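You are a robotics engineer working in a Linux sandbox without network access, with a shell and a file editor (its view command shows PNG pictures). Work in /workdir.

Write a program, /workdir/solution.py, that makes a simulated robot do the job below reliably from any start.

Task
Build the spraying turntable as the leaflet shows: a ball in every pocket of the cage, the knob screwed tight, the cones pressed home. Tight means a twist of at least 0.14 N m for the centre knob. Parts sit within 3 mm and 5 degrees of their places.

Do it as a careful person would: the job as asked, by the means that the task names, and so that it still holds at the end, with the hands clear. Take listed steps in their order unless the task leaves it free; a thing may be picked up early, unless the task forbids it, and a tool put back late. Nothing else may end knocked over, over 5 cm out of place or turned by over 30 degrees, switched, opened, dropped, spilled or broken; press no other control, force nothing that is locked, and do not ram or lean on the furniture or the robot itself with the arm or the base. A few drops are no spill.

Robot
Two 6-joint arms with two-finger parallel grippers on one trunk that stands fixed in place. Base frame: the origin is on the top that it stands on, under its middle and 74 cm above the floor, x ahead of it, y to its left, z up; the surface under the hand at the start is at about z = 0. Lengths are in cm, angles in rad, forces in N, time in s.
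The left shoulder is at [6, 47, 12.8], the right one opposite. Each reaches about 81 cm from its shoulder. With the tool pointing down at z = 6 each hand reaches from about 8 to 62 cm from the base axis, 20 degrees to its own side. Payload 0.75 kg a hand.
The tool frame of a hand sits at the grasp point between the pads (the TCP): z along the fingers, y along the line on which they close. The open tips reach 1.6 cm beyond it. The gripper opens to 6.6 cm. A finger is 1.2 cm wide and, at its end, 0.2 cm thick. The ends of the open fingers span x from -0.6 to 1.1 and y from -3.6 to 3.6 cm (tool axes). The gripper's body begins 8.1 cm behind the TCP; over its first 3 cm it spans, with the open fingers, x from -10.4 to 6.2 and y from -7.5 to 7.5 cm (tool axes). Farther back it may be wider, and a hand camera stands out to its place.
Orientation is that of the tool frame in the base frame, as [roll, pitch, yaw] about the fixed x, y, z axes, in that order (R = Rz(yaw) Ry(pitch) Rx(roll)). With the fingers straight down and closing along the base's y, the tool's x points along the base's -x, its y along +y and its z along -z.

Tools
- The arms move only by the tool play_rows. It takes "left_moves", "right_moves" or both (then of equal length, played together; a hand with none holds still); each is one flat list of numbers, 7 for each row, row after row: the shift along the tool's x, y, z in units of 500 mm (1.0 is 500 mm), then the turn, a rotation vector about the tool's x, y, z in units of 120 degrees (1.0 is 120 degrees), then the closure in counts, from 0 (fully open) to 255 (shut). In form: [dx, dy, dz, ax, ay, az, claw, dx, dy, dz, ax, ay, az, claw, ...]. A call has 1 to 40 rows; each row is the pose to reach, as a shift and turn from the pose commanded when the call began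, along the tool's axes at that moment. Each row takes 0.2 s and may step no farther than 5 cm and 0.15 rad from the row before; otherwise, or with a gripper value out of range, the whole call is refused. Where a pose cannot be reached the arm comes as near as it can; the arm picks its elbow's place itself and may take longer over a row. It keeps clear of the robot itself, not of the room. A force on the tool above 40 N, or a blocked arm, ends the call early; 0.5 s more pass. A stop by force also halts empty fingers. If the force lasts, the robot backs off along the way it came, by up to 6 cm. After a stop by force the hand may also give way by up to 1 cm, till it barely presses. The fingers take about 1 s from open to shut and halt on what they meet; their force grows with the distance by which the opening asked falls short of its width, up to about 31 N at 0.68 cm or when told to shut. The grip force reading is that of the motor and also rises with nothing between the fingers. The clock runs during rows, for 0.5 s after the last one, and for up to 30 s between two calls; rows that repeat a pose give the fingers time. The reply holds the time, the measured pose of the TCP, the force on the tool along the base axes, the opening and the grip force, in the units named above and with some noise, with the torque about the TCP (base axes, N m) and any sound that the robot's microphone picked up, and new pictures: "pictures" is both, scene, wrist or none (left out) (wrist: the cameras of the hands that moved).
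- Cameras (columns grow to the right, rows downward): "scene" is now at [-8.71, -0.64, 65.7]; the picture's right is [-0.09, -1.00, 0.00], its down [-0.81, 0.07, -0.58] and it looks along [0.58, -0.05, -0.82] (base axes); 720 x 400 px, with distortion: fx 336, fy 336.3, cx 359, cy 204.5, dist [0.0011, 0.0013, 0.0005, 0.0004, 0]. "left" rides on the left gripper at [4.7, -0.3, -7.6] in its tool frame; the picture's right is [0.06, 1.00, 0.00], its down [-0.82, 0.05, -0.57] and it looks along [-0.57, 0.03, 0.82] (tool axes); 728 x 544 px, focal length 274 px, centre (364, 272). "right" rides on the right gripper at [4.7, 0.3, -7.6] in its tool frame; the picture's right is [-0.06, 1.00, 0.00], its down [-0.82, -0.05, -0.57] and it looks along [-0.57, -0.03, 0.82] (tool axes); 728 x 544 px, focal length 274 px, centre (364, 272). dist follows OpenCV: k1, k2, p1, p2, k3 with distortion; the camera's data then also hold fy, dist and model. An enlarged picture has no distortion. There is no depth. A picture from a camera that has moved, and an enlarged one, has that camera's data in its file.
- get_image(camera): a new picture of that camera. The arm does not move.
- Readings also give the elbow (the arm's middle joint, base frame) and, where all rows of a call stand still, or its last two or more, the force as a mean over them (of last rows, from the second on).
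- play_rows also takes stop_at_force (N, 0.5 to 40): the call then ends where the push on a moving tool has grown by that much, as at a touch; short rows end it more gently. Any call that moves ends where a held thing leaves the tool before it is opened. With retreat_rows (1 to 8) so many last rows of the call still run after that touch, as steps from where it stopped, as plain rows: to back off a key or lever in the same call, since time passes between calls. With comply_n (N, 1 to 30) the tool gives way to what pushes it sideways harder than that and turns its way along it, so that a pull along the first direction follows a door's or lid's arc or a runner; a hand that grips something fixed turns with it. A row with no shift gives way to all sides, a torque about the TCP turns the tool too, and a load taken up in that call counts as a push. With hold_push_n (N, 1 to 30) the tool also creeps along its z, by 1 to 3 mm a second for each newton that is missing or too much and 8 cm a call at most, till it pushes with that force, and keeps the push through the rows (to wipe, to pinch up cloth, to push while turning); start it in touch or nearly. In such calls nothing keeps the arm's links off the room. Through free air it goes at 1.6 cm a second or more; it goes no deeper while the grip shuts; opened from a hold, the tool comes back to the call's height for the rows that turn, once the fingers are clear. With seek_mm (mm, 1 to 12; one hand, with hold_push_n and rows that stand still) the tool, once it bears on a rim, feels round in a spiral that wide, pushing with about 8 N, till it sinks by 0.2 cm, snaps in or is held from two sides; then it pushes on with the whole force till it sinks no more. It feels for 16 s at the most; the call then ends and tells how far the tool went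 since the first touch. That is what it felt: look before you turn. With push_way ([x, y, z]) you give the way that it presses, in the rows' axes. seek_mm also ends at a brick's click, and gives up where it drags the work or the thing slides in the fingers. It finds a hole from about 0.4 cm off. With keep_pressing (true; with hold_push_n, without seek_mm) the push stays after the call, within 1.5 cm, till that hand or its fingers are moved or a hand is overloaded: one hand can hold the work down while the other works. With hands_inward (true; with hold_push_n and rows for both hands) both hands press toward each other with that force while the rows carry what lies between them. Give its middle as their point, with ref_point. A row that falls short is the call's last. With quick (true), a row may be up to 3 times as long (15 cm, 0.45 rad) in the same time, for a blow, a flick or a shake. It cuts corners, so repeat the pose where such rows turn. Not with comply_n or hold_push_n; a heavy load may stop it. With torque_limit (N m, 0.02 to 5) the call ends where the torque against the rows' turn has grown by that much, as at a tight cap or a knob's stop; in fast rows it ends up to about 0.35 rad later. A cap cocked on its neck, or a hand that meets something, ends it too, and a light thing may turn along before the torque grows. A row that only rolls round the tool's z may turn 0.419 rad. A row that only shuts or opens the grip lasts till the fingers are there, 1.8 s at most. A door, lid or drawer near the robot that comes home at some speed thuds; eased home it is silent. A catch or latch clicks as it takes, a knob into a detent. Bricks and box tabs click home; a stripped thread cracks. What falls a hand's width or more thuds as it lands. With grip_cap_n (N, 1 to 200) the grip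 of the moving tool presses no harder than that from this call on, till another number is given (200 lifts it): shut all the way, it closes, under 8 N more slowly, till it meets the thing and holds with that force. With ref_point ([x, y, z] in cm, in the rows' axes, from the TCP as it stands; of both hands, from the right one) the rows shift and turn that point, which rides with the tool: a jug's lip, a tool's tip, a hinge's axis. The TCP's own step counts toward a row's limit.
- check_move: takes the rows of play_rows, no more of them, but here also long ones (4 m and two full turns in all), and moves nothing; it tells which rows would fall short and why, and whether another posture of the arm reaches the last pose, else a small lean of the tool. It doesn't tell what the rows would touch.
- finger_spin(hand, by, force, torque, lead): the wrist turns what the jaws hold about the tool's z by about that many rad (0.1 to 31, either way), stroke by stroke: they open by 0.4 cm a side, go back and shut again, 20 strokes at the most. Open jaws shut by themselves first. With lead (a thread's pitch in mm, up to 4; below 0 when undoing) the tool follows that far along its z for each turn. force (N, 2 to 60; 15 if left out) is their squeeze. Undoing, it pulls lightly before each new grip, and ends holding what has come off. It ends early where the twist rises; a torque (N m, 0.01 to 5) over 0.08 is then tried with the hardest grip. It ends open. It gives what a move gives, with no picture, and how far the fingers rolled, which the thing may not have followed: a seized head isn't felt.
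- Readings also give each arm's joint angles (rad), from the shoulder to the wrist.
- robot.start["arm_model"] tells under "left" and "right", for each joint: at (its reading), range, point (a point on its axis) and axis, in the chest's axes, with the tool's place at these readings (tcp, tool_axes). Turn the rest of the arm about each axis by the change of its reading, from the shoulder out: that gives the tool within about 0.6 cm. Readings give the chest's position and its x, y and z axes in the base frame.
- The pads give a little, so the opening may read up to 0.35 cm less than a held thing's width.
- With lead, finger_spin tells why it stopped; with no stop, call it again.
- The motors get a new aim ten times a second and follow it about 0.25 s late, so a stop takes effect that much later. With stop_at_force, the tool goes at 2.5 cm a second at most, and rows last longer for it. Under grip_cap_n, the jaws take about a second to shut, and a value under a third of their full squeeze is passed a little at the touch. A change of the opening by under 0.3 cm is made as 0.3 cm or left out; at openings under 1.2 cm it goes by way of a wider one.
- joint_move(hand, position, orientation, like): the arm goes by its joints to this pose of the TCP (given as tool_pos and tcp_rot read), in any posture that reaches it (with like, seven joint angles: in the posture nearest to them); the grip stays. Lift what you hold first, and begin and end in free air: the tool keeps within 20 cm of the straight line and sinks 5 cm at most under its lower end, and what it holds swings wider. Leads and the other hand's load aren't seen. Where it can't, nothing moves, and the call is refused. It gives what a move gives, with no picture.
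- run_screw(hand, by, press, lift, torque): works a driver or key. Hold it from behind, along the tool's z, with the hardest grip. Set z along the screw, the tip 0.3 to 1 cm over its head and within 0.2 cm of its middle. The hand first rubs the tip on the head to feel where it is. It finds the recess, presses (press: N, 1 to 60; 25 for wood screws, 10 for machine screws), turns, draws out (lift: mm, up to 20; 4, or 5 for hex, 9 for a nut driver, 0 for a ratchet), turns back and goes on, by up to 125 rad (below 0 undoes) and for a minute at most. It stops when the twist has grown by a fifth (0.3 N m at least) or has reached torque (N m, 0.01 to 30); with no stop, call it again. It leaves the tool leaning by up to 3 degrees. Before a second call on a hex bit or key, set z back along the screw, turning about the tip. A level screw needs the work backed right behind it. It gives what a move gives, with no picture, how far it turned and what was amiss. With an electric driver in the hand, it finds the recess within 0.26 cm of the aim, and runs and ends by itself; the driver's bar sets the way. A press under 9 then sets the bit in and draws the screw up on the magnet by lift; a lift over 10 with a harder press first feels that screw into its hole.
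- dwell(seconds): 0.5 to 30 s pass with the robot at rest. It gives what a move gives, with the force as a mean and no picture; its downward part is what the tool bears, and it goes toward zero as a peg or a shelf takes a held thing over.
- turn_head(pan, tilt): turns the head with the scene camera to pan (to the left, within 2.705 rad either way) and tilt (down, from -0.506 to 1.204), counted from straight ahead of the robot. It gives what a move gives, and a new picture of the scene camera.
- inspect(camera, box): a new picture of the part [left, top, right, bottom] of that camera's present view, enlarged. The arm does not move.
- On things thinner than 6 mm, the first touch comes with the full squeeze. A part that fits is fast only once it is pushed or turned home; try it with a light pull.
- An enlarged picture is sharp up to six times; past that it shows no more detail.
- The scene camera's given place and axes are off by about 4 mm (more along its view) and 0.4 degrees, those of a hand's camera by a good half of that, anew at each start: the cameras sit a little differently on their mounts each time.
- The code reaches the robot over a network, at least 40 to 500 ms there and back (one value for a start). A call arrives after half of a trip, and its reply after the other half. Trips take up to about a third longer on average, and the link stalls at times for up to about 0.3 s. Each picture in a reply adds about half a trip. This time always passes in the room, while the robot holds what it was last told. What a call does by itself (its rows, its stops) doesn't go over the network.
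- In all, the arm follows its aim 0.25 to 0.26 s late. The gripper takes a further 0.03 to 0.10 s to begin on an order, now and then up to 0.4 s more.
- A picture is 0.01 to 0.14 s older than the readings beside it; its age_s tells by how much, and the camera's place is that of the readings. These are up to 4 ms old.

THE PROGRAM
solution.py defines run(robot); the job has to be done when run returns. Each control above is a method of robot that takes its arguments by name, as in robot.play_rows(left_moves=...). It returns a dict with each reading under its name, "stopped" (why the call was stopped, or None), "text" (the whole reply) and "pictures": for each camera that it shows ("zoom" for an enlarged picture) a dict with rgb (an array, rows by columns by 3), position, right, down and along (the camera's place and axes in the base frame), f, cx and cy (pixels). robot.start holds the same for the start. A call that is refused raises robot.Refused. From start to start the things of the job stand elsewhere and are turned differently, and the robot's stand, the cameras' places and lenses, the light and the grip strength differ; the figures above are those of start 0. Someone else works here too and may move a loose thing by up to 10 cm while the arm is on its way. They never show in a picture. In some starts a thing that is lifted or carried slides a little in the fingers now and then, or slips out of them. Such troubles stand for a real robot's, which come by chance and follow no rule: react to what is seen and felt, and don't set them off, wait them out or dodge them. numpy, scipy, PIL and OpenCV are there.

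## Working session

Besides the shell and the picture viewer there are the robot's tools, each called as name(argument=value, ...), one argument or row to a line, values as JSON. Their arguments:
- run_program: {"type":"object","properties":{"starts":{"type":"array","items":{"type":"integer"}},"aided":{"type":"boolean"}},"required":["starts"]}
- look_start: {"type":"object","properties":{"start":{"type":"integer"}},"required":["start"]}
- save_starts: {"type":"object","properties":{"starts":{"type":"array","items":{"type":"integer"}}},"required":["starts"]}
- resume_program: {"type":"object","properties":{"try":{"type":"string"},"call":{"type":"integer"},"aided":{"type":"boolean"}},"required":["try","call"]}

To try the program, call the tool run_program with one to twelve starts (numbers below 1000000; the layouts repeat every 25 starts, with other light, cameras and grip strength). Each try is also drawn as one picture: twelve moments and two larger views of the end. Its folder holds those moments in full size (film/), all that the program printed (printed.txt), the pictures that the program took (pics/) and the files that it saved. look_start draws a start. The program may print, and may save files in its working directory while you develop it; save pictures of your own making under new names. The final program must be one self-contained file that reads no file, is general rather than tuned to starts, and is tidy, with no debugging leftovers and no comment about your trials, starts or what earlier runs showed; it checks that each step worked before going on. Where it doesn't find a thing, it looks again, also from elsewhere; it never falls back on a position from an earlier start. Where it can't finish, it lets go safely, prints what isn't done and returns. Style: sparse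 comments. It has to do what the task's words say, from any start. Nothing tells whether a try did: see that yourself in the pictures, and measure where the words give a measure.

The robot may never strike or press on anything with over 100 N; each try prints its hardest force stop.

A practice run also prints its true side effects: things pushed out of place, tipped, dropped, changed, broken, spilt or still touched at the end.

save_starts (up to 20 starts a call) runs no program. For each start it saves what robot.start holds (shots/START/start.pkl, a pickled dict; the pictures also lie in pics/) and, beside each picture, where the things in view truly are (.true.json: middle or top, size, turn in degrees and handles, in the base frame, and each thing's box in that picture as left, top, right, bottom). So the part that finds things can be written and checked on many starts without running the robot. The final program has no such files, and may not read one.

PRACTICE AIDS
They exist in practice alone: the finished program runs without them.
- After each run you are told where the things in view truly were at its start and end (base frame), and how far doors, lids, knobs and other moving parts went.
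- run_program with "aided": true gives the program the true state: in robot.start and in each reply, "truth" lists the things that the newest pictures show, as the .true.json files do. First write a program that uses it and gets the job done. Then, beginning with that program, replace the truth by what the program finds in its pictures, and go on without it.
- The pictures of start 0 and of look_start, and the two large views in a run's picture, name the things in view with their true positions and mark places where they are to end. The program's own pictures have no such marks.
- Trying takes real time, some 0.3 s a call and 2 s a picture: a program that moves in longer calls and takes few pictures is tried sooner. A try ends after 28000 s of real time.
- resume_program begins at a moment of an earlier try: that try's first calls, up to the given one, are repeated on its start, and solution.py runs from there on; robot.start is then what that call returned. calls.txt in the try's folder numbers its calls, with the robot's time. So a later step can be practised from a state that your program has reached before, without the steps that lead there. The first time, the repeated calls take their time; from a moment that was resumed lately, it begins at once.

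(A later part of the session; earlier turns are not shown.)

```bash
cd /workdir && ls && wc -l src/*.py && cat src/f_job.py
```

```text
dev
m1.png
pics
runs
shots
solution.py
src
src_bak1
src_bak2
start0
   75 src/a_geometry.py
  285 src/b_vision.py
  224 src/c_finding.py
  325 src/d_arm.py
  240 src/e_bench.py
  552 src/f_job.py
 1701 total
from e_bench import *  #dev


# ---------------------------------------------------------------- handling parts

PARKS = {'left': frame([36, 50, 32], DOWN), 'right': frame([36, -45, 34], DOWN)}
SIGHTINGS, FIT_PLAN, PATIENCE = 7, 9.0, 4
STUD, STROKE, TWIST = 7.55, 2.55, 0.24


def standoff(tool):
    return shifted(tool, 2.5 * Z - 3 * tool[..., :3, 2])


class Handling:
    """Calibrating the arms, choosing grips, and taking parts up and setting them down."""

    def __init__(self, robot):
        self.robot, self.bench = robot, Bench(robot)
        self.arms, self.misses = [Arm(robot, name) for name in PARKS], []

    def travel(self, arm, goal, but=None):
        for other in self.arms:
            if other is not arm:
                self.park(other)
        opening = FULL_WIDTH * (1 - arm.claw / 255) if arm.load is None else arm.load.width
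        arm.travel(arm.route(goal, self.bench.blocks(but), opening))

    def park(self, arm):
        if not arm.parked:
            if self.bench.stack is not None:
                self.withdraw(arm)
                arm.travel(arm.route(PARKS[arm.name], self.bench.blocks(), arm.width))
            if not arm.command_known:
                arm.jump(PARKS[arm.name])
            arm.parked = True

    def withdraw(self, arm):
        """Free a hand from whatever it was at, keeping hold of a part that it carries."""
        arm.trim = np.zeros(6)
        if arm.load and not arm.holding():
            arm.load = None
        if arm.load is None and arm.claw > 250:
            arm.go(arm.pose())
            arm.grip(arm.width + 1.2)
        lowest = apply(arm.pose() @ arm.held, arm.load.bulk[:, :3])[:, 2].min() if arm.load else arm.pose()[2, 3]
        if lowest < 10:
            arm.rise(min(10.5 - lowest, 8), 1.0)

    def survey(self):
        for arm in self.arms:
            self.park(arm)
        self.bench.survey()

    def search(self, kind):
        """Look over the table with the hands' cameras, beginning behind the turntable."""
        bench = self.bench
        behind = bench.stack[:3, 3] + 13 * unit((bench.stack[:3, 3] - bench.wide['position']) * [1, 1, 0])
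        for x, y in [behind[:2]] + [(x, y) for y in (-25, 22, -55, 42, 0) for x in (52, 33, 16)]:
            tools = (frame([x, y, 0], SPINS) @ frame(R=turn([[0, 0.3, 0], [0, 0.7, 0]]) @ DOWN)[:, None]).reshape(-1, 4, 4)
            tools = tools @ frame([-4, 0, -20])
            costs = [arm.cost(arm.posture(tools), FULL_WIDTH, bench.blocks()) + abs(tools[:, 0, 1]) for arm in self.arms]
            which, k = np.unravel_index(np.argmin(costs), np.shape(costs))
            arm = self.arms[which]
            if costs[which][k] > 5:
                continue
            arm.set_opening(FULL_WIDTH)
            self.travel(arm, tools[k])
            top = TopView(arm.look()[0])
            boxes = [b for b in bench.clutter if b.top > BOARD_TOP and kind is not CONES]
            top.rule_out(bench.room + bench.own + boxes + bench.stack_blocks() + bench.loose_blocks())
            centres, radii, _ = arm.spheres(arm.q[None], FULL_WIDTH)
            top.rule_out_spheres(centres[0, :2 * len(FINGER)], radii[:2 * len(FINGER)] + 0.5)
            top.free &= norm(top.points - [x, y, 0]) < 22
            found = bench.find_small(top, kind) if kind not in SEAT else [bench.find_disc(top, kind, 0)]
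            bench.loose[kind] += [T for T in found if T is not None and self.doubt(T) < 12]
            say('search', kind.name, arm.name, x, y, [T[:3, 3] for T in bench.loose[kind]])  #dev
            show('search', top.view, [(kind.shape, Body(T)) for T in bench.loose[kind]])  #dev
            if self.candidates(kind):
                return
        raise Setback(f'no loose {kind.name} is to be found')

    def calibrate(self, arm):
        """Look at the discs from the postures that tell most about the errors of the arm's readings."""
        if len(arm.sightings) >= SIGHTINGS:
            return
        bench = self.bench
        discs = [(bench.top.shape, Body(bench.stack))] + [(k.shape, Body(T)) for k in SEAT for T in bench.loose.get(k, [])]
        discs.sort(key=lambda d: norm(d[1].T[:3, 3] - arm.chain.shoulder))
        leans = turn([[0, 0, 0], [0, 0.6, 0], [0, -0.6, 0], [0.55, 0, 0], [-0.55, 0, 0]]) @ DOWN
        tools = np.concatenate([frame(body.T[:3, 3] + 2 * Z, SPINS[::2, None, :3, :3] @ leans).reshape(-1, 4, 4)
                                for _, body in discs[:2]]) @ frame([-0.5, 0, -12.5])
        q = arm.posture(tools)
        cost = arm.cost(q, FULL_WIDTH, bench.blocks())
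        for nudge in (*ring(4, 2.5), -3 * Z):
            cost += arm.cost(arm.posture(shifted(tools, nudge)), FULL_WIDTH, bench.blocks()) / 3
        tools, q, cost = tools[cost < 4], q[cost < 4], cost[cost < 4]
        while len(arm.sightings) < SIGHTINGS:
            J = arm.camera_model(q)[1] / np.repeat([0.06, 0.003], 3)[:, None]
            news = np.linalg.slogdet(np.eye(6) + J @ arm.error_cov @ np.swapaxes(J, 1, 2))[1]
            k = (news - cost - 0.7 * abs(q - arm.q).max(1)).argmax()
            cost[k] = np.inf
            self.travel(arm, tools[k])
            if not arm.sightings:
                gains = TopView(arm.look()[0]).gains
                arm.gains = arm.gains * gains / gains.mean()
            view, hand = arm.look((1.5, 1.5, 1.5, 0.1, 0.1, 0.1))
            near = [(view, shape, body) for shape, body in discs if norm(body.T[:3, 3] - hand.T[:3, 3]) < 25]
            near.sort(key=lambda s: norm(s[2].T[:3, 3] - apply(hand.T, 12 * Z)))
            J = arm.camera_model(arm.q[None])[1][0]
            doubt = np.sqrt(np.diag(J @ arm.error_cov @ J.T)[3:5].max())
            tries, steps = [], (0, -0.07, 0.07) if doubt > 0.02 else (0,)
            for guess in [hand.prior @ frame(R=turn([a, b, 0])) for a in steps for b in steps]:
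                hand.T = guess
                fit(near[:1], (20, 14, 9, 5))
                tries.append((fit(near, (5, 3, 2))[0], hand.T, hand.cov))
            share, hand.T, hand.cov = max(tries, key=lambda t: t[0])
            say('calibrate', arm.name, share, doubt, twist(inv(hand.prior) @ hand.T) * np.repeat([10, 57], 3), arm.gains)  #dev
            show('cal', view, [s[1:] for s in near])  #dev
            if share < 0.35:
                raise Setback(f'the {arm.name} hand does not see a disc where the head did')
            arm.learn(hand)

    # Choosing.

    def doubt(self, part):
        """A cost for places where a part was sought or gripped in vain."""
        return 6.0 * sum(norm(part[:3, 3] - place) < 1.5 for place in self.misses)

    def candidates(self, kind):
        return [T for T in self.bench.loose[kind] if self.doubt(T) < 20]

    def placings(self, arm, kind, held, goals, blocks):
        """Tool poses that put a held part at one of the goals, in any turn; their costs and their goals."""
        helds = frame(held[:3, 3], inv(kind.grips)) if kind is BALLS else held[None]
        tools = goals[:, None, None] @ SPINS[:, None] @ inv(helds)
        which = np.broadcast_to(np.arange(len(goals))[:, None, None], tools.shape[:3]).ravel()
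        awkward = np.broadcast_to(kind.awkward * 2 if kind is BALLS else 0, tools.shape[:3]).ravel()
        tools = tools.reshape(-1, 4, 4)
        cost = awkward + arm.cost(arm.posture(tools), kind.width + 1, blocks)
        return tools, cost + 0.5 * arm.cost(arm.posture(shifted(tools, 5 * Z)), kind.width + 1, blocks), which

    def onward(self, arm, kind, goals):
        """For each lean of the grip, the cost of putting the part at a goal."""
        blocks = self.bench.blocks()
        if kind is BALLS:
            return kind.awkward + self.placings(arm, kind, inv(kind.grips[0]), goals, blocks)[1].min()
        return np.array([awkward + self.placings(arm, kind, inv(grip), goals, blocks)[1].min() if awkward < 50 else np.inf
                         for grip, awkward in zip(kind.grips, kind.awkward)])

    def takings(self, arm, kind, part):
        """Grips on a part by turn and lean, and their costs."""
        grips, blocks = SPINS[:, None] @ kind.grips, self.bench.blocks(part)
        tools = part @ grips.reshape(-1, 4, 4)
        q = arm.posture(tools)
        cost = arm.cost(q, kind.opening, blocks) + 0.25 * np.nan_to_num(abs(q[:, 3:] - arm.q[3:]).max(1))
        ok = cost < 60
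        cost[ok] += 0.5 * arm.cost(arm.posture(standoff(tools[ok])), kind.opening, blocks)
        return grips, cost.reshape(grips.shape[:2])

    def direct_plan(self, kind, parts, onward):
        plans = []
        for arm, then in onward.items():
            for part in parts if then.min() < 100 else ():
                grips, cost = self.takings(arm, kind, part)
                k = np.unravel_index((cost + then).argmin(), cost.shape)
                plans.append(((cost + then)[k] + 0.5 * arm.parked + self.doubt(part), arm, part, grips[k], None))
        return min(plans, key=lambda p: p[0], default=(np.inf,))

    def free_places(self, kind, part=None):
        """Poses on bare table, well clear of everything, the ones that both arms reach first."""
        grid = np.stack(np.meshgrid(np.arange(16, 52, 2.0), np.arange(-40, 41, 2.0), 0), -1).reshape(-1, 3)
        room = np.min([b.distance(grid) for b in self.bench.blocks(part)], 0) - norm(kind.bulk[:, :2]).max()
        reach = np.max([norm(grid - arm.chain.shoulder) for arm in self.arms], 0)
        score, places = np.minimum(room, 8) - 0.35 * np.maximum(reach - 54, 0) - 50 * (room < 3), []
        for _ in range(3):
            places.append(grid[score.argmax()])
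            score[norm(grid - places[-1]) < 10] = -np.inf
        if kind is not CONES:
            return frame(np.array(places) + BALL.radius * Z * (kind is BALLS))
        return np.array([frame(p + 1.3 * Z) @ spin @ frame([-2.2, 0, 0], about(Y, np.pi / 2)) for p in places for spin in SPINS[::2]])

    def relay_plan(self, kind, parts, onward):
        """A plan that first lays a part where, and how, it can be taken for its goal."""
        plans = []
        for part in parts:
            places = self.free_places(kind, part)
            later = np.array([self.direct_plan(kind, [T], onward)[0] for T in places])
            best = later.argsort()[:4]
            for arm in self.arms:
                grips, cost = self.takings(arm, kind, part)
                cost = cost + kind.awkward % 50 * (kind is not CONES)
                for k in zip(*np.unravel_index(cost.argsort(None)[:8], cost.shape)):
                    _, down, which = self.placings(arm, kind, inv(grips[k]), shifted(places[best], 0.1 * Z), self.bench.blocks(part))
                    total = down + later[best][which]
                    plans.append((cost[k] + total.min() + self.doubt(part), arm, part, grips[k], places[best][which[total.argmin()]]))
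            if min(p[0] for p in plans) < FIT_PLAN:
                break
        return min(plans, key=lambda p: p[0])

    def plan(self, kind, goals):
        parts = self.candidates(kind)[:len(goals)]
        onward = {arm: self.onward(arm, kind, goals) for arm in self.arms}
        plan = self.direct_plan(kind, parts, onward)
        if plan[0] > FIT_PLAN:
            relay = self.relay_plan(kind, parts, onward)
            say('relay', plan[0], relay[0])  #dev
            plan = relay if relay[0] + 4 < plan[0] else plan
        if plan[0] > 45:
            raise Setback(f'no hand can get at the {kind.name}')
        say('plan', kind.name, plan[0], plan[1].name, plan[2][:3, 3], 'lean', np.arccos(np.clip(-plan[3][2, 2], -1, 1)), plan[4] is not None and plan[4][:3, 3])  #dev
        return plan[1:]

    # Taking and setting down.

    def fetch(self, kind, goals):
        """Take up a part so that it can be put at one of the goals; gives the arm that holds it."""
        for arm in self.arms:
            if arm.load is kind and self.placings(arm, kind, arm.held, goals, self.bench.blocks())[1].min() < FIT_PLAN:
                return arm
            if arm.load:
                self.set_down(arm, self.free_places(arm.load))
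        for _ in range(6):
            if not self.candidates(kind):
                self.search(kind)
            arm, part, grip, relay = self.plan(kind, goals)
            if self.take(arm, kind, part, grip):
                if relay is None:
                    return arm
                self.set_down(arm, relay[None])
        raise Setback(f'the {kind.name} could not be brought over')

    def take(self, arm, kind, part, grip):
        """False where the part lies otherwise than planned for."""
        bench = self.bench
        arm.set_opening(kind.opening)
        self.travel(arm, standoff(part @ grip))
        self.misses.append(part[:3, 3])
        view, _ = arm.look()
        seen = bench.recognise(view, kind, part)
        show('take', view, [(kind.shape, Body(part if seen is None else seen))])  #dev
        if seen is None:
            raise Setback(f'the {kind.name} is not where it was')
        bench.remove(kind, part)
        if seen[:3, 2] @ part[:3, 2] < 0.96 or norm(seen[:3, 3] - part[:3, 3]) > 1.6:
            bench.loose[kind].insert(0, seen)
            self.misses.pop()
            return False
        tool = seen @ grip
        arm.go(shifted(tool, 1.2 * Z))
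        arm.correct(shifted(tool, 1.2 * Z), 0.7)
        arm.go(tool, 0.8)
        if not arm.settle(tool, 0.17, 0.17, 3) and not arm.settle(tool, 0.4, 0.35, 3):
            raise Setback(f'the fingers do not get round the {kind.name}')
        held = inv(arm.pose()) @ seen
        arm.grip(0)
        say('grip', arm.width, held[:3, 3])  #dev
        middle = apply(held, kind.middle) * [1, 0, 1]
        arm.load, arm.held = kind, frame(middle, swing(held[:3, 2], unit(held[:3, 2] * [1, 0, 1])) @ held[:3, :3]) @ frame(-kind.middle)
        self.check_hold(arm)
        arm.rise(3.5, 1.2)
        self.check_hold(arm)
        self.misses.pop()
        return True

    def check_hold(self, arm):
        if not arm.holding():
            name, arm.load = arm.load.name, None
            raise Setback(f'the {name} is not in the fingers')

    def carry(self, arm, goals, hover):
        """Bring the held part over one of the goals; gives its number and the tool's pose there."""
        kind, blocks = arm.load, self.bench.blocks()
        tools, cost, which = self.placings(arm, kind, arm.held, goals, blocks)
        k = np.argmin(cost + 0.4 * np.nan_to_num(abs(arm.posture(tools) - arm.q).max(1)))
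        say('carry', cost[k], which[k], tools[k][:3, 2])  #dev
        if cost[k] > 45:
            raise Setback(f'the {kind.name} cannot be brought to its place in this grip')
        self.travel(arm, shifted(tools[k], hover * Z))
        self.check_hold(arm)
        return which[k], tools[k]

    def let_go(self, arm, rise):
        width, arm.load = arm.load.width, None
        arm.grip(width + 1.1)
        arm.rise(rise)

    def set_down(self, arm, places):
        kind = arm.load
        k, tool = self.carry(arm, places, 1.5)
        arm.go(shifted(tool, 0.05 * Z), 0.6)
        arm.settle(tool, 0.5, 0.1, 2)
        self.let_go(arm, 4.5)
        self.bench.loose.setdefault(kind, []).insert(0, places[k])

    def slide_down(self, arm, tool):
        for height in np.r_[np.arange(-arm.miss(tool)[2] - 1.1, 0.3, -1.1), -0.1, -0.4]:
            arm.go(shifted(tool, height * Z), 0.7)
            left = -arm.miss(tool)[2]
            say('   slide', height, arm.miss(tool) * 10)  #dev
            if left < 0.15:
                return
            arm.correct(shifted(tool, left * Z), 0.4)
        if left > 0.5:
            raise Setback(f'the {arm.load.name} does not slide down the post')

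    def aim(self, arm, seat):
        """The tool pose that puts the held part on a seat of the top disc, by both cameras."""
        bench, kind = self.bench, arm.load
        self.check_hold(arm)
        wide = bench.watch()
        near, hand = arm.look((0.15, 0.15, 0.15, 0.005, 0.005, 0.005))
        stack = Body(bench.stack, (0.5, 0.5, 0.05, 0.003, 0.003, 0.2 * (bench.top is not BASES)))
        grip = Body(frame(apply(arm.held, kind.middle)), (0.25, 0.08, 0.25) + (0.015, 0.07, 0.015), hand)
        part = Body(frame(-arm.held[:3, :3] @ kind.middle, arm.held), (0, 0, 0, 0, 0, 0.05 * (kind in SEAT)), grip)
        sights = [bench.stack_sights(view, stack, (kind.shape, part)) for view in (near, wide)]
        held = [(view, kind.shape, part) for view in ((near,) if kind is BALLS else (near, wide))]
        sights = [s[0] for s in sights] + held + sights[0][1:] + sights[1][1:]
        shares = fit(sights, (9, 6, 4, 3, 2, 2))
        say('aim', np.array(shares), 'hand', twist(inv(hand.prior) @ hand.T) * np.repeat([10, 57], 3), 'stack', twist(inv(stack.prior) @ stack.T) * np.repeat([10, 57], 3), 'grip', twist(inv(grip.prior) @ grip.T) * np.repeat([10, 57], 3))  #dev
        for view in (near, wide): show('aim', view, [(bench.top.shape, stack), (kind.shape, part)])  #dev
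        if max(shares[:2]) < 0.25:
            raise Setback('the turntable is not where it was')
        bench.restack(stack.T)
        arm.held = grip.T @ part.T
        goal, now = hand.prior @ inv(hand.T) @ stack.T @ frame(seat), hand.prior @ arm.held
        upright = np.eye(3) if kind is BALLS else swing(now[:3, 2], goal[:3, 2])
        return frame(goal[:3, 3], upright @ now[:3, :3]) @ inv(arm.held)


# ---------------------------------------------------------------- the leaflet's steps

class Job(Handling):

    def __init__(self, robot):
        super().__init__(robot)
        self.fast = set()

    def seats(self, points):
        return self.bench.stack @ frame(np.reshape(points, (-1, 3)))

    def free_seats(self, kind, points):
        return [k for k in range(len(points)) if (kind, k) not in self.bench.fitted]

    def fit_disc(self, kind):
        bench = self.bench
        seat, hover = (SEAT[kind] - SEAT[bench.top]) * Z, (8.5 - SEAT[kind]) * Z
        arm = self.fetch(kind, self.seats(seat))
        _, tool = self.carry(arm, self.seats(seat), hover[2] + 1.5)
        for _ in range(4):
            arm.settle(shifted(tool, hover), 0.15, 0.3, 3)
            tool = self.aim(arm, seat)
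            arm.settle(shifted(tool, hover), 0.15, 0.3, 3)
            if arm.enter(shifted(tool, (6.7 - SEAT[kind]) * Z), 0.6):
                break
        else:
            raise Setback(f'the {kind.name} does not go over the post')
        self.slide_down(arm, tool)
        bench.cover(kind, arm.pose() @ arm.held)
        self.let_go(arm, 8.3 - SEAT[kind])

    def fit_balls(self):
        while free := self.free_seats(BALLS, POCKETS):
            mark(self, 'ball')  #dev
            seats = POCKETS[free] + 0.45 * Z
            arm = self.fetch(BALLS, self.seats(seats))
            k, _ = self.carry(arm, self.seats(seats), 1.6)
            tool = self.aim(arm, seats[k])
            arm.go(shifted(tool, 0.7 * Z), 0.8)
            arm.settle(shifted(tool, 0.7 * Z), 0.15, 0.3, 3)
            arm.go(tool, 0.5)
            say('ball down', arm.miss(tool) * 10)  #dev
            self.check_hold(arm)
            self.let_go(arm, 5)
            self.bench.fitted[BALLS, free[k]] = frame(POCKETS[free[k]])

    def come_over(self, key, leans):
        """Bring an open hand down round a part that stands on the turntable."""
        bench, kind, options = self.bench, key[0], []
        part = bench.stack @ frame(bench.fitted[key][:3, 3])
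        for arm in self.arms:
            grips, cost = self.takings(arm, kind, part)
            cost = cost + leans * abs(kind.leans) + 0.5 * arm.parked
            options.append((cost.min(), arm, grips[np.unravel_index(cost.argmin(), cost.shape)]))
        cost, arm, grip = min(options, key=lambda o: o[0])
        say('come over', cost, arm.name, 'lean', np.arccos(np.clip(-grip[2, 2], -1, 1)))  #dev
        if cost > 45:
            raise Setback(f'no hand can get at the {kind.name} on the turntable')
        arm.set_opening(kind.opening)
        self.travel(arm, standoff(part @ grip))
        bench.watch()
        tool = frame(apply(bench.stack, bench.fitted[key][:3, 3]), part) @ grip
        arm.go(shifted(tool, 1.5 * Z))
        arm.correct(shifted(tool, 1.5 * Z))
        arm.go(tool, 0.8)
        arm.settle(tool, 0.12, 0.2, 4)
        return arm

    def fit_knob(self):
        self.tighten(self.come_over((KNOBS, 0), 200) if (KNOBS, 0) in self.bench.fitted else self.start_knob())
        self.fast.add((KNOBS, 0))

    def start_knob(self):
        """Set the knob on the stud and turn it till a light pull no longer lifts it."""
        seat = (STUD - SEAT[PLATTERS]) * Z
        arm = self.fetch(KNOBS, self.seats(seat))
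        self.carry(arm, self.seats(seat), 1.8)
        for _ in range(4):
            arm.roll(-STROKE)
            tool = self.aim(arm, seat)
            arm.settle(shifted(tool, 0.8 * Z), 0.2, 0.3, 2)
            arm.enter(tool, -0.05)
            arm.press(tool, 5)
            arm.load = None
            arm.roll(STROKE, 0.3)
            low = arm.pose()
            arm.trim = np.zeros(6)
            arm.press(low, -5)
            if arm.miss(low)[2] > -0.35:
                arm.press(low, 0)
                arm.grip(KNOBS.opening)
                self.bench.fitted[KNOBS, 0] = frame(seat)
                return arm
            arm.load = KNOBS
            arm.rise(1.5)
        raise Setback('the knob does not take the thread')

    def tighten(self, arm):
        """Strokes of the wrist till the twist rises, then small turns till it is well past what is asked."""
        running = []
        for _ in range(14):
            arm.roll(-STROKE)
            self.bench.watch()
            upright = swing(arm.pose()[:3, 2], -Z) @ arm.pose()[:3, :3]
            arm.settle(frame([*self.bench.stack[:2, 3], 9.05], upright), 0.12, 0.2, 5)
            arm.grip(0)
            if abs(arm.width - KNOBS.width) > 0.4:
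                raise Setback('the knob is not between the fingers')
            while arm.wrist() < STROKE - 0.01:
                if arm.roll(STROKE, 0.25, torque_limit=0.1):
                    running.append(arm.torque())
                    say('running', running[-1], arm.pose()[:3, 3])  #dev
                    break
                arm.go(arm.pose())
                twists = [-1]
                for _ in range(12):
                    arm.roll(arm.wrist() + 0.04)
                    twists.append(arm.torque())
                    say('twist', arm.q[5], twists[-1])  #dev
                    if np.mean(twists[-2:]) > TWIST + np.clip(np.median(running or 0), 0, 0.1):
                        arm.roll(arm.wrist() - 0.03)
                        arm.grip(KNOBS.opening)
                        return arm.rise(5)
            arm.grip(KNOBS.opening)
        raise Setback('the knob does not get tight')

    def fit_cones(self):
        for _ in range(len(SOCKETS) * 2):
            mark(self, 'cone')  #dev
            standing = [key for key in self.bench.fitted if key not in self.fast]
            if standing:
                self.press_home(standing[0])
            elif free := self.free_seats(CONES, SOCKETS):
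                self.set_cone(free)

    def set_cone(self, free):
        """Put a cone's peg into a socket, far enough to stand."""
        arm = self.fetch(CONES, self.seats(SOCKETS[free]))
        k = free[self.carry(arm, self.seats(SOCKETS[free]), 1.0)[0]]
        for nudge in [0 * Z] * 3 + list(ring(5, 0.11)):
            tool = shifted(self.aim(arm, SOCKETS[k]), nudge)
            if arm.enter(tool, 0.25):
                break
            arm.go(shifted(tool, 0.6 * Z), 0.6)
        else:
            raise Setback('the cone does not go into its socket')
        self.check_hold(arm)
        for force in (4, 7, 10):
            if arm.miss(tool)[2] < 0.5:
                arm.press(tool, force)
        self.bench.fitted[CONES, k] = frame(SOCKETS[k] - min(arm.miss(tool)[2], PEG) * Z)
        arm.press(tool, 0)
        self.let_go(arm, 5)

    def press_home(self, key):
        """Take a standing cone from above, and press harder till it snaps home."""
        arm = self.come_over(key, 10)
        arm.grip(0)
        if abs(arm.width - CONES.width) > 0.4:
            raise Setback('the cone is not between the fingers')
        line, snapped = arm.pose(), False
        for force in np.arange(6, 31, 3):
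            arm.press(line, force)
            snapped = 'snap' in arm.heard
            if snapped or norm(arm.force) > 34:
                break
        arm.press(line, 0)
        arm.grip(CONES.opening)
        arm.rise(5)
        self.bench.fitted[key] = frame(LOWEST[key])
        self.fast.add(key)

    def steps_left(self):
        top = self.bench.top
        steps = [('the cage on the base', top is BASES, lambda: self.fit_disc(CAGES)),
                 ('a ball in every pocket', top is not PLATTERS and self.free_seats(BALLS, POCKETS), self.fit_balls),
                 ('the platter on the balls', top is not PLATTERS, lambda: self.fit_disc(PLATTERS)),
                 ('the knob screwed tight', (KNOBS, 0) not in self.fast, self.fit_knob),
                 ('the cones pressed home', len(self.fast) < len(LOWEST), self.fit_cones)]
        return [(name, step) for name, left, step in steps if left]

    def work(self):
        """Look at how things stand and do the next open step, till none is left or no more headway is made."""
        furthest, idle = (), 0
        while idle < PATIENCE:
            idle += 1
            try:
                mark(self, 'round')  #dev
                self.survey()
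                self.fast = {key for key in self.fast if self.bench.proud(key) < 0.2}
                if not self.steps_left():
                    return True
                headway = SEAT[self.bench.top], len(self.bench.fitted), len(self.fast)
                if headway > furthest:
                    furthest, idle = headway, 0
                for arm in self.arms:
                    self.calibrate(arm)
                mark(self, self.steps_left()[0][0])  #dev
                self.steps_left()[0][1]()
            except Exception as trouble:
                say('SETBACK', trouble, '' if isinstance(trouble, Setback) else _tb.format_exc())  #dev
                print('Setback:', trouble)
        return False

    def give_up(self):
        for arm in self.arms:
            try:
                self.withdraw(arm)
                if arm.load:
                    self.set_down(arm, self.free_places(arm.load))
                self.park(arm)
            except Exception as trouble:
                print('Setback:', trouble)
        print('Not done:', ', '.join(name for name, _ in self.steps_left()) or 'the last check')


def run(robot):
    job = Job(robot)
    if job.work():
        print('The turntable is built.')
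    else:
        job.give_up()
```

```bash
cd /workdir && cat src/a_geometry.py src/b_vision.py
```

```text
"""Builds the spraying turntable: cage, balls, platter, knob, cones. Lengths are in cm."""
import cv2
import numpy as np
from scipy import ndimage
from scipy.spatial.transform import Rotation

X, Y, Z = np.eye(3)
DOWN = np.diag([-1.0, 1.0, -1.0])


class Setback(Exception):
    """A step did not work out and may be tried again."""


# ---------------------------------------------------------------- geometry

def turn(v):
    v = np.asarray(v, float)
    return Rotation.from_rotvec(v.reshape(-1, 3)).as_matrix().reshape(v.shape + (3,))


def about(axis, angle):
    return turn(np.multiply.outer(angle, axis))


def frame(p=(0, 0, 0), R=np.eye(3)):
    p = np.asarray(p, float)
    T = np.zeros(np.broadcast_shapes(p.shape[:-1], R.shape[:-2]) + (4, 4))
    T[..., :3, :3], T[..., :3, 3], T[..., 3, 3] = R[..., :3, :3], p, 1
    return T


def inv(T):
    return np.linalg.inv(T)


def apply(T, points):
    return np.asarray(points, float) @ T[:3, :3].T + T[:3, 3]


def shifted(T, by):
    return frame(T[..., :3, 3] + by, T)


def norm(v):
    return np.linalg.norm(v, axis=-1)


def unit(v):
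    return v / (norm(v)[..., None] + 1e-12)


def twist(T):
    return np.concatenate([T[..., :3, 3], Rotation.from_matrix(T[..., :3, :3]).as_rotvec()], -1)


def untwist(t):
    return frame(t[..., :3], turn(t[..., 3:]))


def swing(a, b):
    """The least turn that takes direction a to direction b."""
    axis = np.cross(a, b)
    return turn(unit(axis) * np.arctan2(norm(axis), a @ b))


def around(n):
    return np.arange(n) * 2 * np.pi / n


def ring(n, r, z=0.0):
    return np.c_[r * np.cos(around(n)), r * np.sin(around(n)), np.full(n, z)]
def say(*a): pass  #dev
def show(*a): pass  #dev
def mark(*a): pass  #dev
from a_geometry import *  #dev


# ---------------------------------------------------------------- fitting shapes to pictures

class Body:
    """A pose to be estimated, with a prior spread (cm, rad) along its own axes."""

    def __init__(self, T, spread=(0,) * 6, parent=None):
        self.T, self.prior, self.parent = T.copy(), T.copy(), parent
        self.spread, self.cov = np.array(spread, float), None

    def world(self):
        return self.T if self.parent is None else self.parent.world() @ self.T

    def chain(self):
        return [self] + (self.parent.chain() if self.parent else [])


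def camera_pose(picture):
    axes = np.array([picture[k] for k in ('right', 'down', 'along')]).T
    return frame(picture['position'], Rotation.from_matrix(axes).as_matrix())


class View:
    """A picture, and its camera as a body that rides on a carrier."""

    def __init__(self, picture, carrier=None, carrier_read=np.eye(4), gains=1.0):
        rgb = np.ascontiguousarray(picture['rgb'])
        self.f, self.c = picture['f'], np.array([picture['cx'], picture['cy']], float)
        if 'dist' in picture:
            K = np.array([[self.f, 0, self.c[0]], [0, picture.get('fy', self.f), self.c[1]], [0, 0, 1]])
            square = K.copy()
            square[1, 1] = self.f
            rgb = cv2.undistort(rgb, K, np.array(picture['dist'], float), None, square)
        self.c -= 0.5
        self.rgb = cv2.GaussianBlur((rgb * gains).astype(np.float32), (0, 0), 0.7)
        self.body = Body(inv(carrier_read) @ camera_pose(picture), parent=carrier)

    def project(self, points):
        q = apply(inv(self.body.world()), points)
        return q[..., :2] / np.maximum(q[..., 2:], 1e-3) * self.f + self.c

    def eye(self):
        return self.body.world()[:3, 3]

    def at_height(self, point, z):
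        """The point at height z on the same line of sight."""
        eye = self.eye()
        return eye + (point - eye) * (z - eye[2]) / (point[..., 2:] - eye[2])

    def inside(self, uv, margin=0):
        return ((uv >= margin) & (uv <= np.array(self.rgb.shape[1::-1]) - 1 - margin)).all(-1)

    def sample(self, uv):
        flat = uv.reshape(-1, uv.shape[-2], 2).astype(np.float32)
        out = cv2.remap(self.rgb, flat, None, cv2.INTER_LINEAR, borderMode=cv2.BORDER_REPLICATE)
        return out.reshape(uv.shape[:-1] + (3,))

    def colours(self, point, *radii):
        """r, g and b on circles about a point, as the camera sees it."""
        circles = np.concatenate([ring(24, r) for r in radii]) @ swing(Z, unit(self.eye() - point)).T
        return self.sample(self.project(point + circles)).T + 1

    def paste(self, tiles, corner, size, f):
        """Become a sharper picture, pieced together from enlargements."""
        def warp(view, image):
            k = f / view.f
            return cv2.warpAffine(image, np.c_[k * np.eye(2), -corner * f - k * view.c], tuple((size * f).astype(int)))

        coarse = warp(self, self.rgb)
        total, weight = coarse * 1e-3, 1e-3
        for tile in tiles:
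            inner = np.pad(np.ones(tile.rgb.shape[:2], np.uint8), 1)
            image, w = warp(tile, tile.rgb), warp(tile, cv2.distanceTransform(inner, cv2.DIST_L1, 3)[1:-1, 1:-1]) ** 2
            shared = w[::8, ::8] > 4
            gain = np.median(coarse[::8, ::8][shared] / (image[::8, ::8][shared] + 1), 0)
            total, weight = total + image * gain * w[..., None], weight + w[..., None]
        self.rgb, self.f, self.c = total / weight, f, -corner * f


class Shape:
    """A part as upright cone frustums (x, y, z0, r0, z1, r1) and the edges that show on it.

    rims are circles (x, y, z, r, cue); outline is the cue of the first `outlined` solids' silhouette.
    A cue weighs r, g and b so that their sum falls across the edge, going outward; ANY takes every edge.
    """

    def __init__(self, solids, rims=(), outline=None, outlined=None, symmetry=1):
        self.solids, self.rims, self.outline, self.symmetry = np.array(solids, float), rims, outline, symmetry
        self.outlined = self.solids[:outlined]

    def hides(self, eye, points, start=0.0):
        x, y, z0, r0, z1, r1 = self.solids.T[:, :, None]
        d = eye - points
        dz = np.where(abs(d[:, 2]) < 1e-9, 1e-9, d[:, 2])
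        a, b = (z0 - points[:, 2]) / dz, (z1 - points[:, 2]) / dz
        lo, hi = np.maximum(np.minimum(a, b), start), np.minimum(np.maximum(a, b), 1)
        slope = (r1 - r0) / (z1 - z0)
        px, py, r, dr = points[:, 0] - x, points[:, 1] - y, r0 + slope * (points[:, 2] - z0), slope * dz
        qa, qb = d[:, 0] ** 2 + d[:, 1] ** 2 - dr ** 2, px * d[:, 0] + py * d[:, 1] - r * dr
        mid = np.clip(-qb / np.where(abs(qa) < 1e-9, 1e-9, qa), lo, np.maximum(lo, hi))
        least = np.min([(qa * t + 2 * qb) * t for t in (lo, mid, hi)], 0) + px ** 2 + py ** 2 - r ** 2
        return ((hi > lo) & (least < 0)).any(0)

    def edges(self, eye, spacing):
        """Visible edge points, their tangents, outward directions and cues."""
        def circle(x, y, z, r):
            out = ring(int(np.clip(2 * np.pi * r / spacing, 12, 160)), 1)
            return [x, y, z] + r * out, np.cross(Z, out), out

        found = []
        for x, y, z, r, cue in self.rims:
            P, T, N = circle(x, y, z, r)
            keep = ~self.hides(eye, P + 0.02 * Z)
            found.append((P[keep], T[keep], N[keep], np.tile(cue, (keep.sum(), 1))))
        if self.outline is not None:
            parts = [circle(*c) for c in {(s[0], s[1], *s[k:k + 2]) for s in self.outlined for k in (2, 4)}]
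            for x, y, z0, r0, z1, r1 in self.outlined:
                e = eye - [x, y, z0]
                cos = (r0 + (r1 - r0) / (z1 - z0) * e[2]) / (np.hypot(*e[:2]) + 1e-9)
                for side in (-1, 1) if abs(cos) < 1 else ():
                    out = about(Z, np.arctan2(e[1], e[0]) + side * np.arccos(cos))[0:3, 0]
                    A, B = [x, y, z0] + r0 * out, [x, y, z1] + r1 * out
                    n = max(1, int(norm(B - A) / spacing))
                    t = (np.arange(n)[:, None] + 0.5) / n
                    parts.append((A + t * (B - A), np.tile(unit(B - A), (n, 1)), np.tile(out, (n, 1))))
            P, T, N = (np.concatenate(a) for a in zip(*parts))
            across = unit(np.cross(T, eye - P))
            across *= np.sign((across * N).sum(1))[:, None]
            keep = ~self.hides(eye, P + 0.01 * across, -9.0)
            found.append((P[keep], T[keep], across[keep], np.tile(self.outline, (keep.sum(), 1))))
        return [np.concatenate(a) for a in zip(*found)]


class Sphere:
    def __init__(self, radius):
        self.radius = radius

    def hides(self, eye, points):
        return norm(np.cross(points, unit(eye - points))) < self.radius

    def edges(self, eye, spacing):
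        sight, sin = unit(eye), min(self.radius / norm(eye), 0.99)
        out = ring(int(np.clip(2 * np.pi * self.radius / spacing, 32, 160)), 1) @ swing(Z, sight).T
        points = self.radius * (sin * sight + np.sqrt(1 - sin ** 2) * out)
        return points, np.cross(sight, out), out, np.tile(ANY, (len(out), 1))


def outline(view, shape, body, blockers=()):
    """The shape's visible edge points, with their pixels, tangents, normals and cues."""
    W, eye = body.world(), view.eye()
    P, T, N, cue = shape.edges(apply(inv(W), eye), 4 * norm(eye - W[:3, 3]) / view.f)
    world = apply(W, P)
    uv = view.project(world)
    tangent = unit(view.project(apply(W, P + 0.01 * T)) - uv)
    normal = tangent[:, ::-1] * [1, -1]
    normal *= np.sign(((view.project(apply(W, P + 0.01 * N)) - uv) * normal).sum(1))[:, None]
    keep = view.inside(uv, 4)
    for other, at in blockers:
        back = inv(at.world())
        keep &= ~other.hides(apply(back, eye), apply(back, world))
    return [a[keep] for a in (P, uv, tangent, normal, cue)]


def contrast(view, uv, tangent, normal, cue, gap):
    """How well edges show at these pixels, from 0 to 1."""
    across, along = (view.sample(uv - gap * d) - view.sample(uv + gap * d) for d in (normal, tangent))
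    fall = np.maximum((across * cue).sum(-1), 0) if cue.any() else norm(across) / 2
    return (fall / (fall + norm(along) + 4)).mean(-1)


def slide(view, shape, T, span):
    """Try the outline at every place within span across the line of sight; gives the best score and pose."""
    _, uv, *edge = (a[::1 + len(a) // 90] for a in outline(view, shape, Body(T)))
    if len(uv) < 12:
        return 0.0, T
    C = view.body.world()
    scale = view.f / apply(inv(C), T[:3, 3])[2]
    steps = np.linspace(-span, span, 2 * min(int(span * scale), 24) + 1) * scale
    shifts = np.stack(np.meshgrid(steps, steps), -1).reshape(-1, 2)
    score = contrast(view, uv + shifts[:, None], *edge, max(1.2, steps[1] - steps[0]))
    return score.max(), shifted(T, C[:3, :2] @ shifts[score.argmax()] / scale)


def spin(view, shape, T):
    """The turn of a disc about its axis in which its seats show best, empty or taken."""
    if shape not in SEATINGS:
        return T
    seats, looks = SEATINGS[shape]
    angles = around(48 * len(seats)) - np.pi / len(seats)
    gap = max(0.2 * view.f / norm(T[:3, 3] - view.eye()), 1.5)

    def score(place):
        edges = [outline(view, look, Body(place @ frame(lift * Z)))[1:] for look, lift in looks]
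        return max(contrast(view, *edge, gap) if len(edge[0]) else 0 for edge in edges)

    scores = np.reshape([score(place) for place in T @ frame(R=about(Z, angles)) @ frame(seats[0])], (-1, 48))
    return T @ frame(R=about(Z, angles[np.argmax(scores.sum(0) - 0.1 * abs(angles[:48]))]))


def trace(view, shape, body, reach, blockers=()):
    """The picture's edges near the shape's: model points, their pixels and normals, and how many were sought."""
    P, uv, tangent, normal, cue = outline(view, shape, body, blockers)
    if not len(P):
        return P, uv, normal, 0
    s = np.arange(-reach - 1.5, reach + 1.6, 0.5)
    line = uv[:, None] + s[:, None] * normal[:, None]
    colour = sum(view.sample(line + k * tangent[:, None]) for k in (-1.2, 0, 1.2)) / 3
    change = colour[:, :-4] - colour[:, 4:]
    fall = (change * cue[:, None]).sum(2) if cue.any() else norm(change) / 2
    a, b, c, s = fall[:, :-2], fall[:, 1:-1], fall[:, 2:], s[3:-3]
    score = np.where((b >= a) & (b > c) & (b > 4), np.sqrt(abs(b)), 0) * np.exp(-0.5 * (s / reach) ** 2)
    rows, best = np.arange(len(P)), score.argmax(1)
    a, b, c = a[rows, best], b[rows, best], c[rows, best]
    offset = s[best] + 0.25 * (a - c) / np.minimum(a - 2 * b + c, -1e-6)
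    ok = score[rows, best] > 0
    return P[ok], (uv + offset[:, None] * normal)[ok], normal[ok], len(P)


def fit(sights, reaches=(10, 6, 3, 2, 2)):
    """Move all free bodies till the shapes lie on the edges in the pictures.

    A sight is (view, shape, body[, blockers]). Gives, for each, the share of its edge points that agree.
    """
    bodies = []
    for view, _, body, *_ in sights:
        bodies += [b for b in dict.fromkeys(body.chain() + view.body.chain()) if b.spread.any() and b not in bodies]
    spread = np.concatenate([b.spread for b in bodies])
    for reach in reaches:
        traces = [trace(view, shape, body, reach, *rest) for view, shape, body, *rest in sights]
        for scale in (reach / 2, reach / 3, reach / 4):
            away = np.concatenate([twist(inv(b.prior) @ b.T) for b in bodies]) / np.maximum(spread, 1e-9)
            H, g, shares = np.eye(len(spread)), -away * (spread > 0), []
            for (view, _, body, *_), (P, uv, normal, sought) in zip(sights, traces):
                world, C = apply(body.world(), P), view.body.world()
                q = apply(inv(C), world)
                error = ((uv - view.project(world)) * normal).sum(1)
                grad = np.c_[normal, -(normal * q[:, :2]).sum(1) / q[:, 2]] * view.f / q[:, 2:] @ C[:3, :3].T
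                J = np.zeros((len(P), len(bodies), 6))
                for k, b in enumerate(bodies):
                    B, sign = b.world(), (b in body.chain()) - (b in view.body.chain())
                    if sign:
                        J[:, k] = sign * np.c_[grad @ B[:3, :3], np.cross(world - B[:3, 3], grad) @ B[:3, :3]]
                J = J.reshape(len(P), len(spread)) * spread
                w = 1 / (1 + (error / scale) ** 2) ** 2 / (2 * scale) ** 2
                H += J.T @ (J * w[:, None])
                g += J.T @ (w * error)
                shares.append((abs(error) < 1).sum() / max(sought, 20))
            for b, step in zip(bodies, (np.linalg.solve(H, g) * spread).reshape(-1, 6)):
                b.T = b.T @ untwist(step)
    cov = inv(H) * np.outer(spread, spread)
    for k, b in enumerate(bodies):
        b.cov = cov[6 * k:6 * k + 6, 6 * k:6 * k + 6]
    return shares


def best_fit(views, shape, guesses, spread, reaches, parent=None):
    """Fit the shape from each guess; gives the best share of agreeing edges and its pose."""
    bodies = [Body(T, spread, parent) for T in guesses]
    shares = [np.mean(fit([(view, shape, body) for view in views], reaches)) for body in bodies]
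    return max(shares), bodies[np.argmax(shares)].T


# ---------------------------------------------------------------- the parts

ANY, LIGHT = np.zeros(3), np.ones(3) / 3
BLUE, YELLOW, GREEN = np.array([-0.7, 0, 0.7]), np.array([0.4, 0.3, -0.7]), np.array([-1.2, 2.4, -1.2])
POCKETS, SOCKETS = ring(8, 6.4, 1.25), ring(4, 6.8, 2.0)
PEG = 0.95
BASE = Shape([(0, 0, 0, 9.5, 1.4, 9.5), (0, 0, 1.4, 0.75, 6.7, 0.75), (0, 0, 6.7, 0.4, 7.6, 0.4)],
             [(0, 0, 1.4, 5.49, -LIGHT), (0, 0, 1.4, 7.31, LIGHT)], -GREEN, 1)
CAGE = Shape([(0, 0, 0, 8.3, 0.9, 8.3), (0, 0, 0.9, 1.9, 2.4, 1.9)],
             [(x, y, 0.9, 1.27, -BLUE) for x, y, _ in POCKETS] + [(0, 0, 2.4, 0.82, -LIGHT)], BLUE, 1, 8)
PLATTER = Shape([(0, 0, 0, 9.8, 0.9, 9.8), (0, 0, 0.9, 1.9, 2.7, 1.9)]
                + [(x, y, 0.9, 1.2, z, 1.2) for x, y, z in SOCKETS],
                [(*socket, r, cue) for socket in SOCKETS for r, cue in ((0.535, -LIGHT), (1.19, LIGHT))]
                + [(0, 0, 2.7, 0.8, -LIGHT), (0, 0, 2.7, 1.91, LIGHT), (0, 0, 0.9, 9.79, LIGHT)], LIGHT, 1, 4)
BALL = Sphere(1.25)
KNOB = Shape([(0, 0, 0, 1.55, 1.55, 1.55), (0, 0, 1.55, 1.55, 1.8, 1.35)], outline=-LIGHT)
CONE = Shape([(0, 0, 0, 0.41, 0.28, 0.5), (0, 0, 0.28, 0.5, PEG, 0.5), (0, 0, PEG, 1.3, 2.5, 1.3),
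              (0, 0, 2.5, 1.3, 5.18, 0.19), (0, 0, 5.18, 0.19, 5.3, 0.1)], outline=YELLOW)
POCKET = Shape([(0, 0, -1, 1.27, 0, 1.27)], [(0, 0, 0, 1.27, -BLUE)])
SOCKET = Shape([(0, 0, -1, 1.2, 0, 1.2)], [(0, 0, 0, 0.535, -LIGHT), (0, 0, 0, 1.19, LIGHT)])
SEATINGS = {CAGE: (POCKETS, [(POCKET, -0.35), (BALL, 0)]), PLATTER: (SOCKETS, [(SOCKET, 0), (CONE, 0.2 - PEG)])}
```

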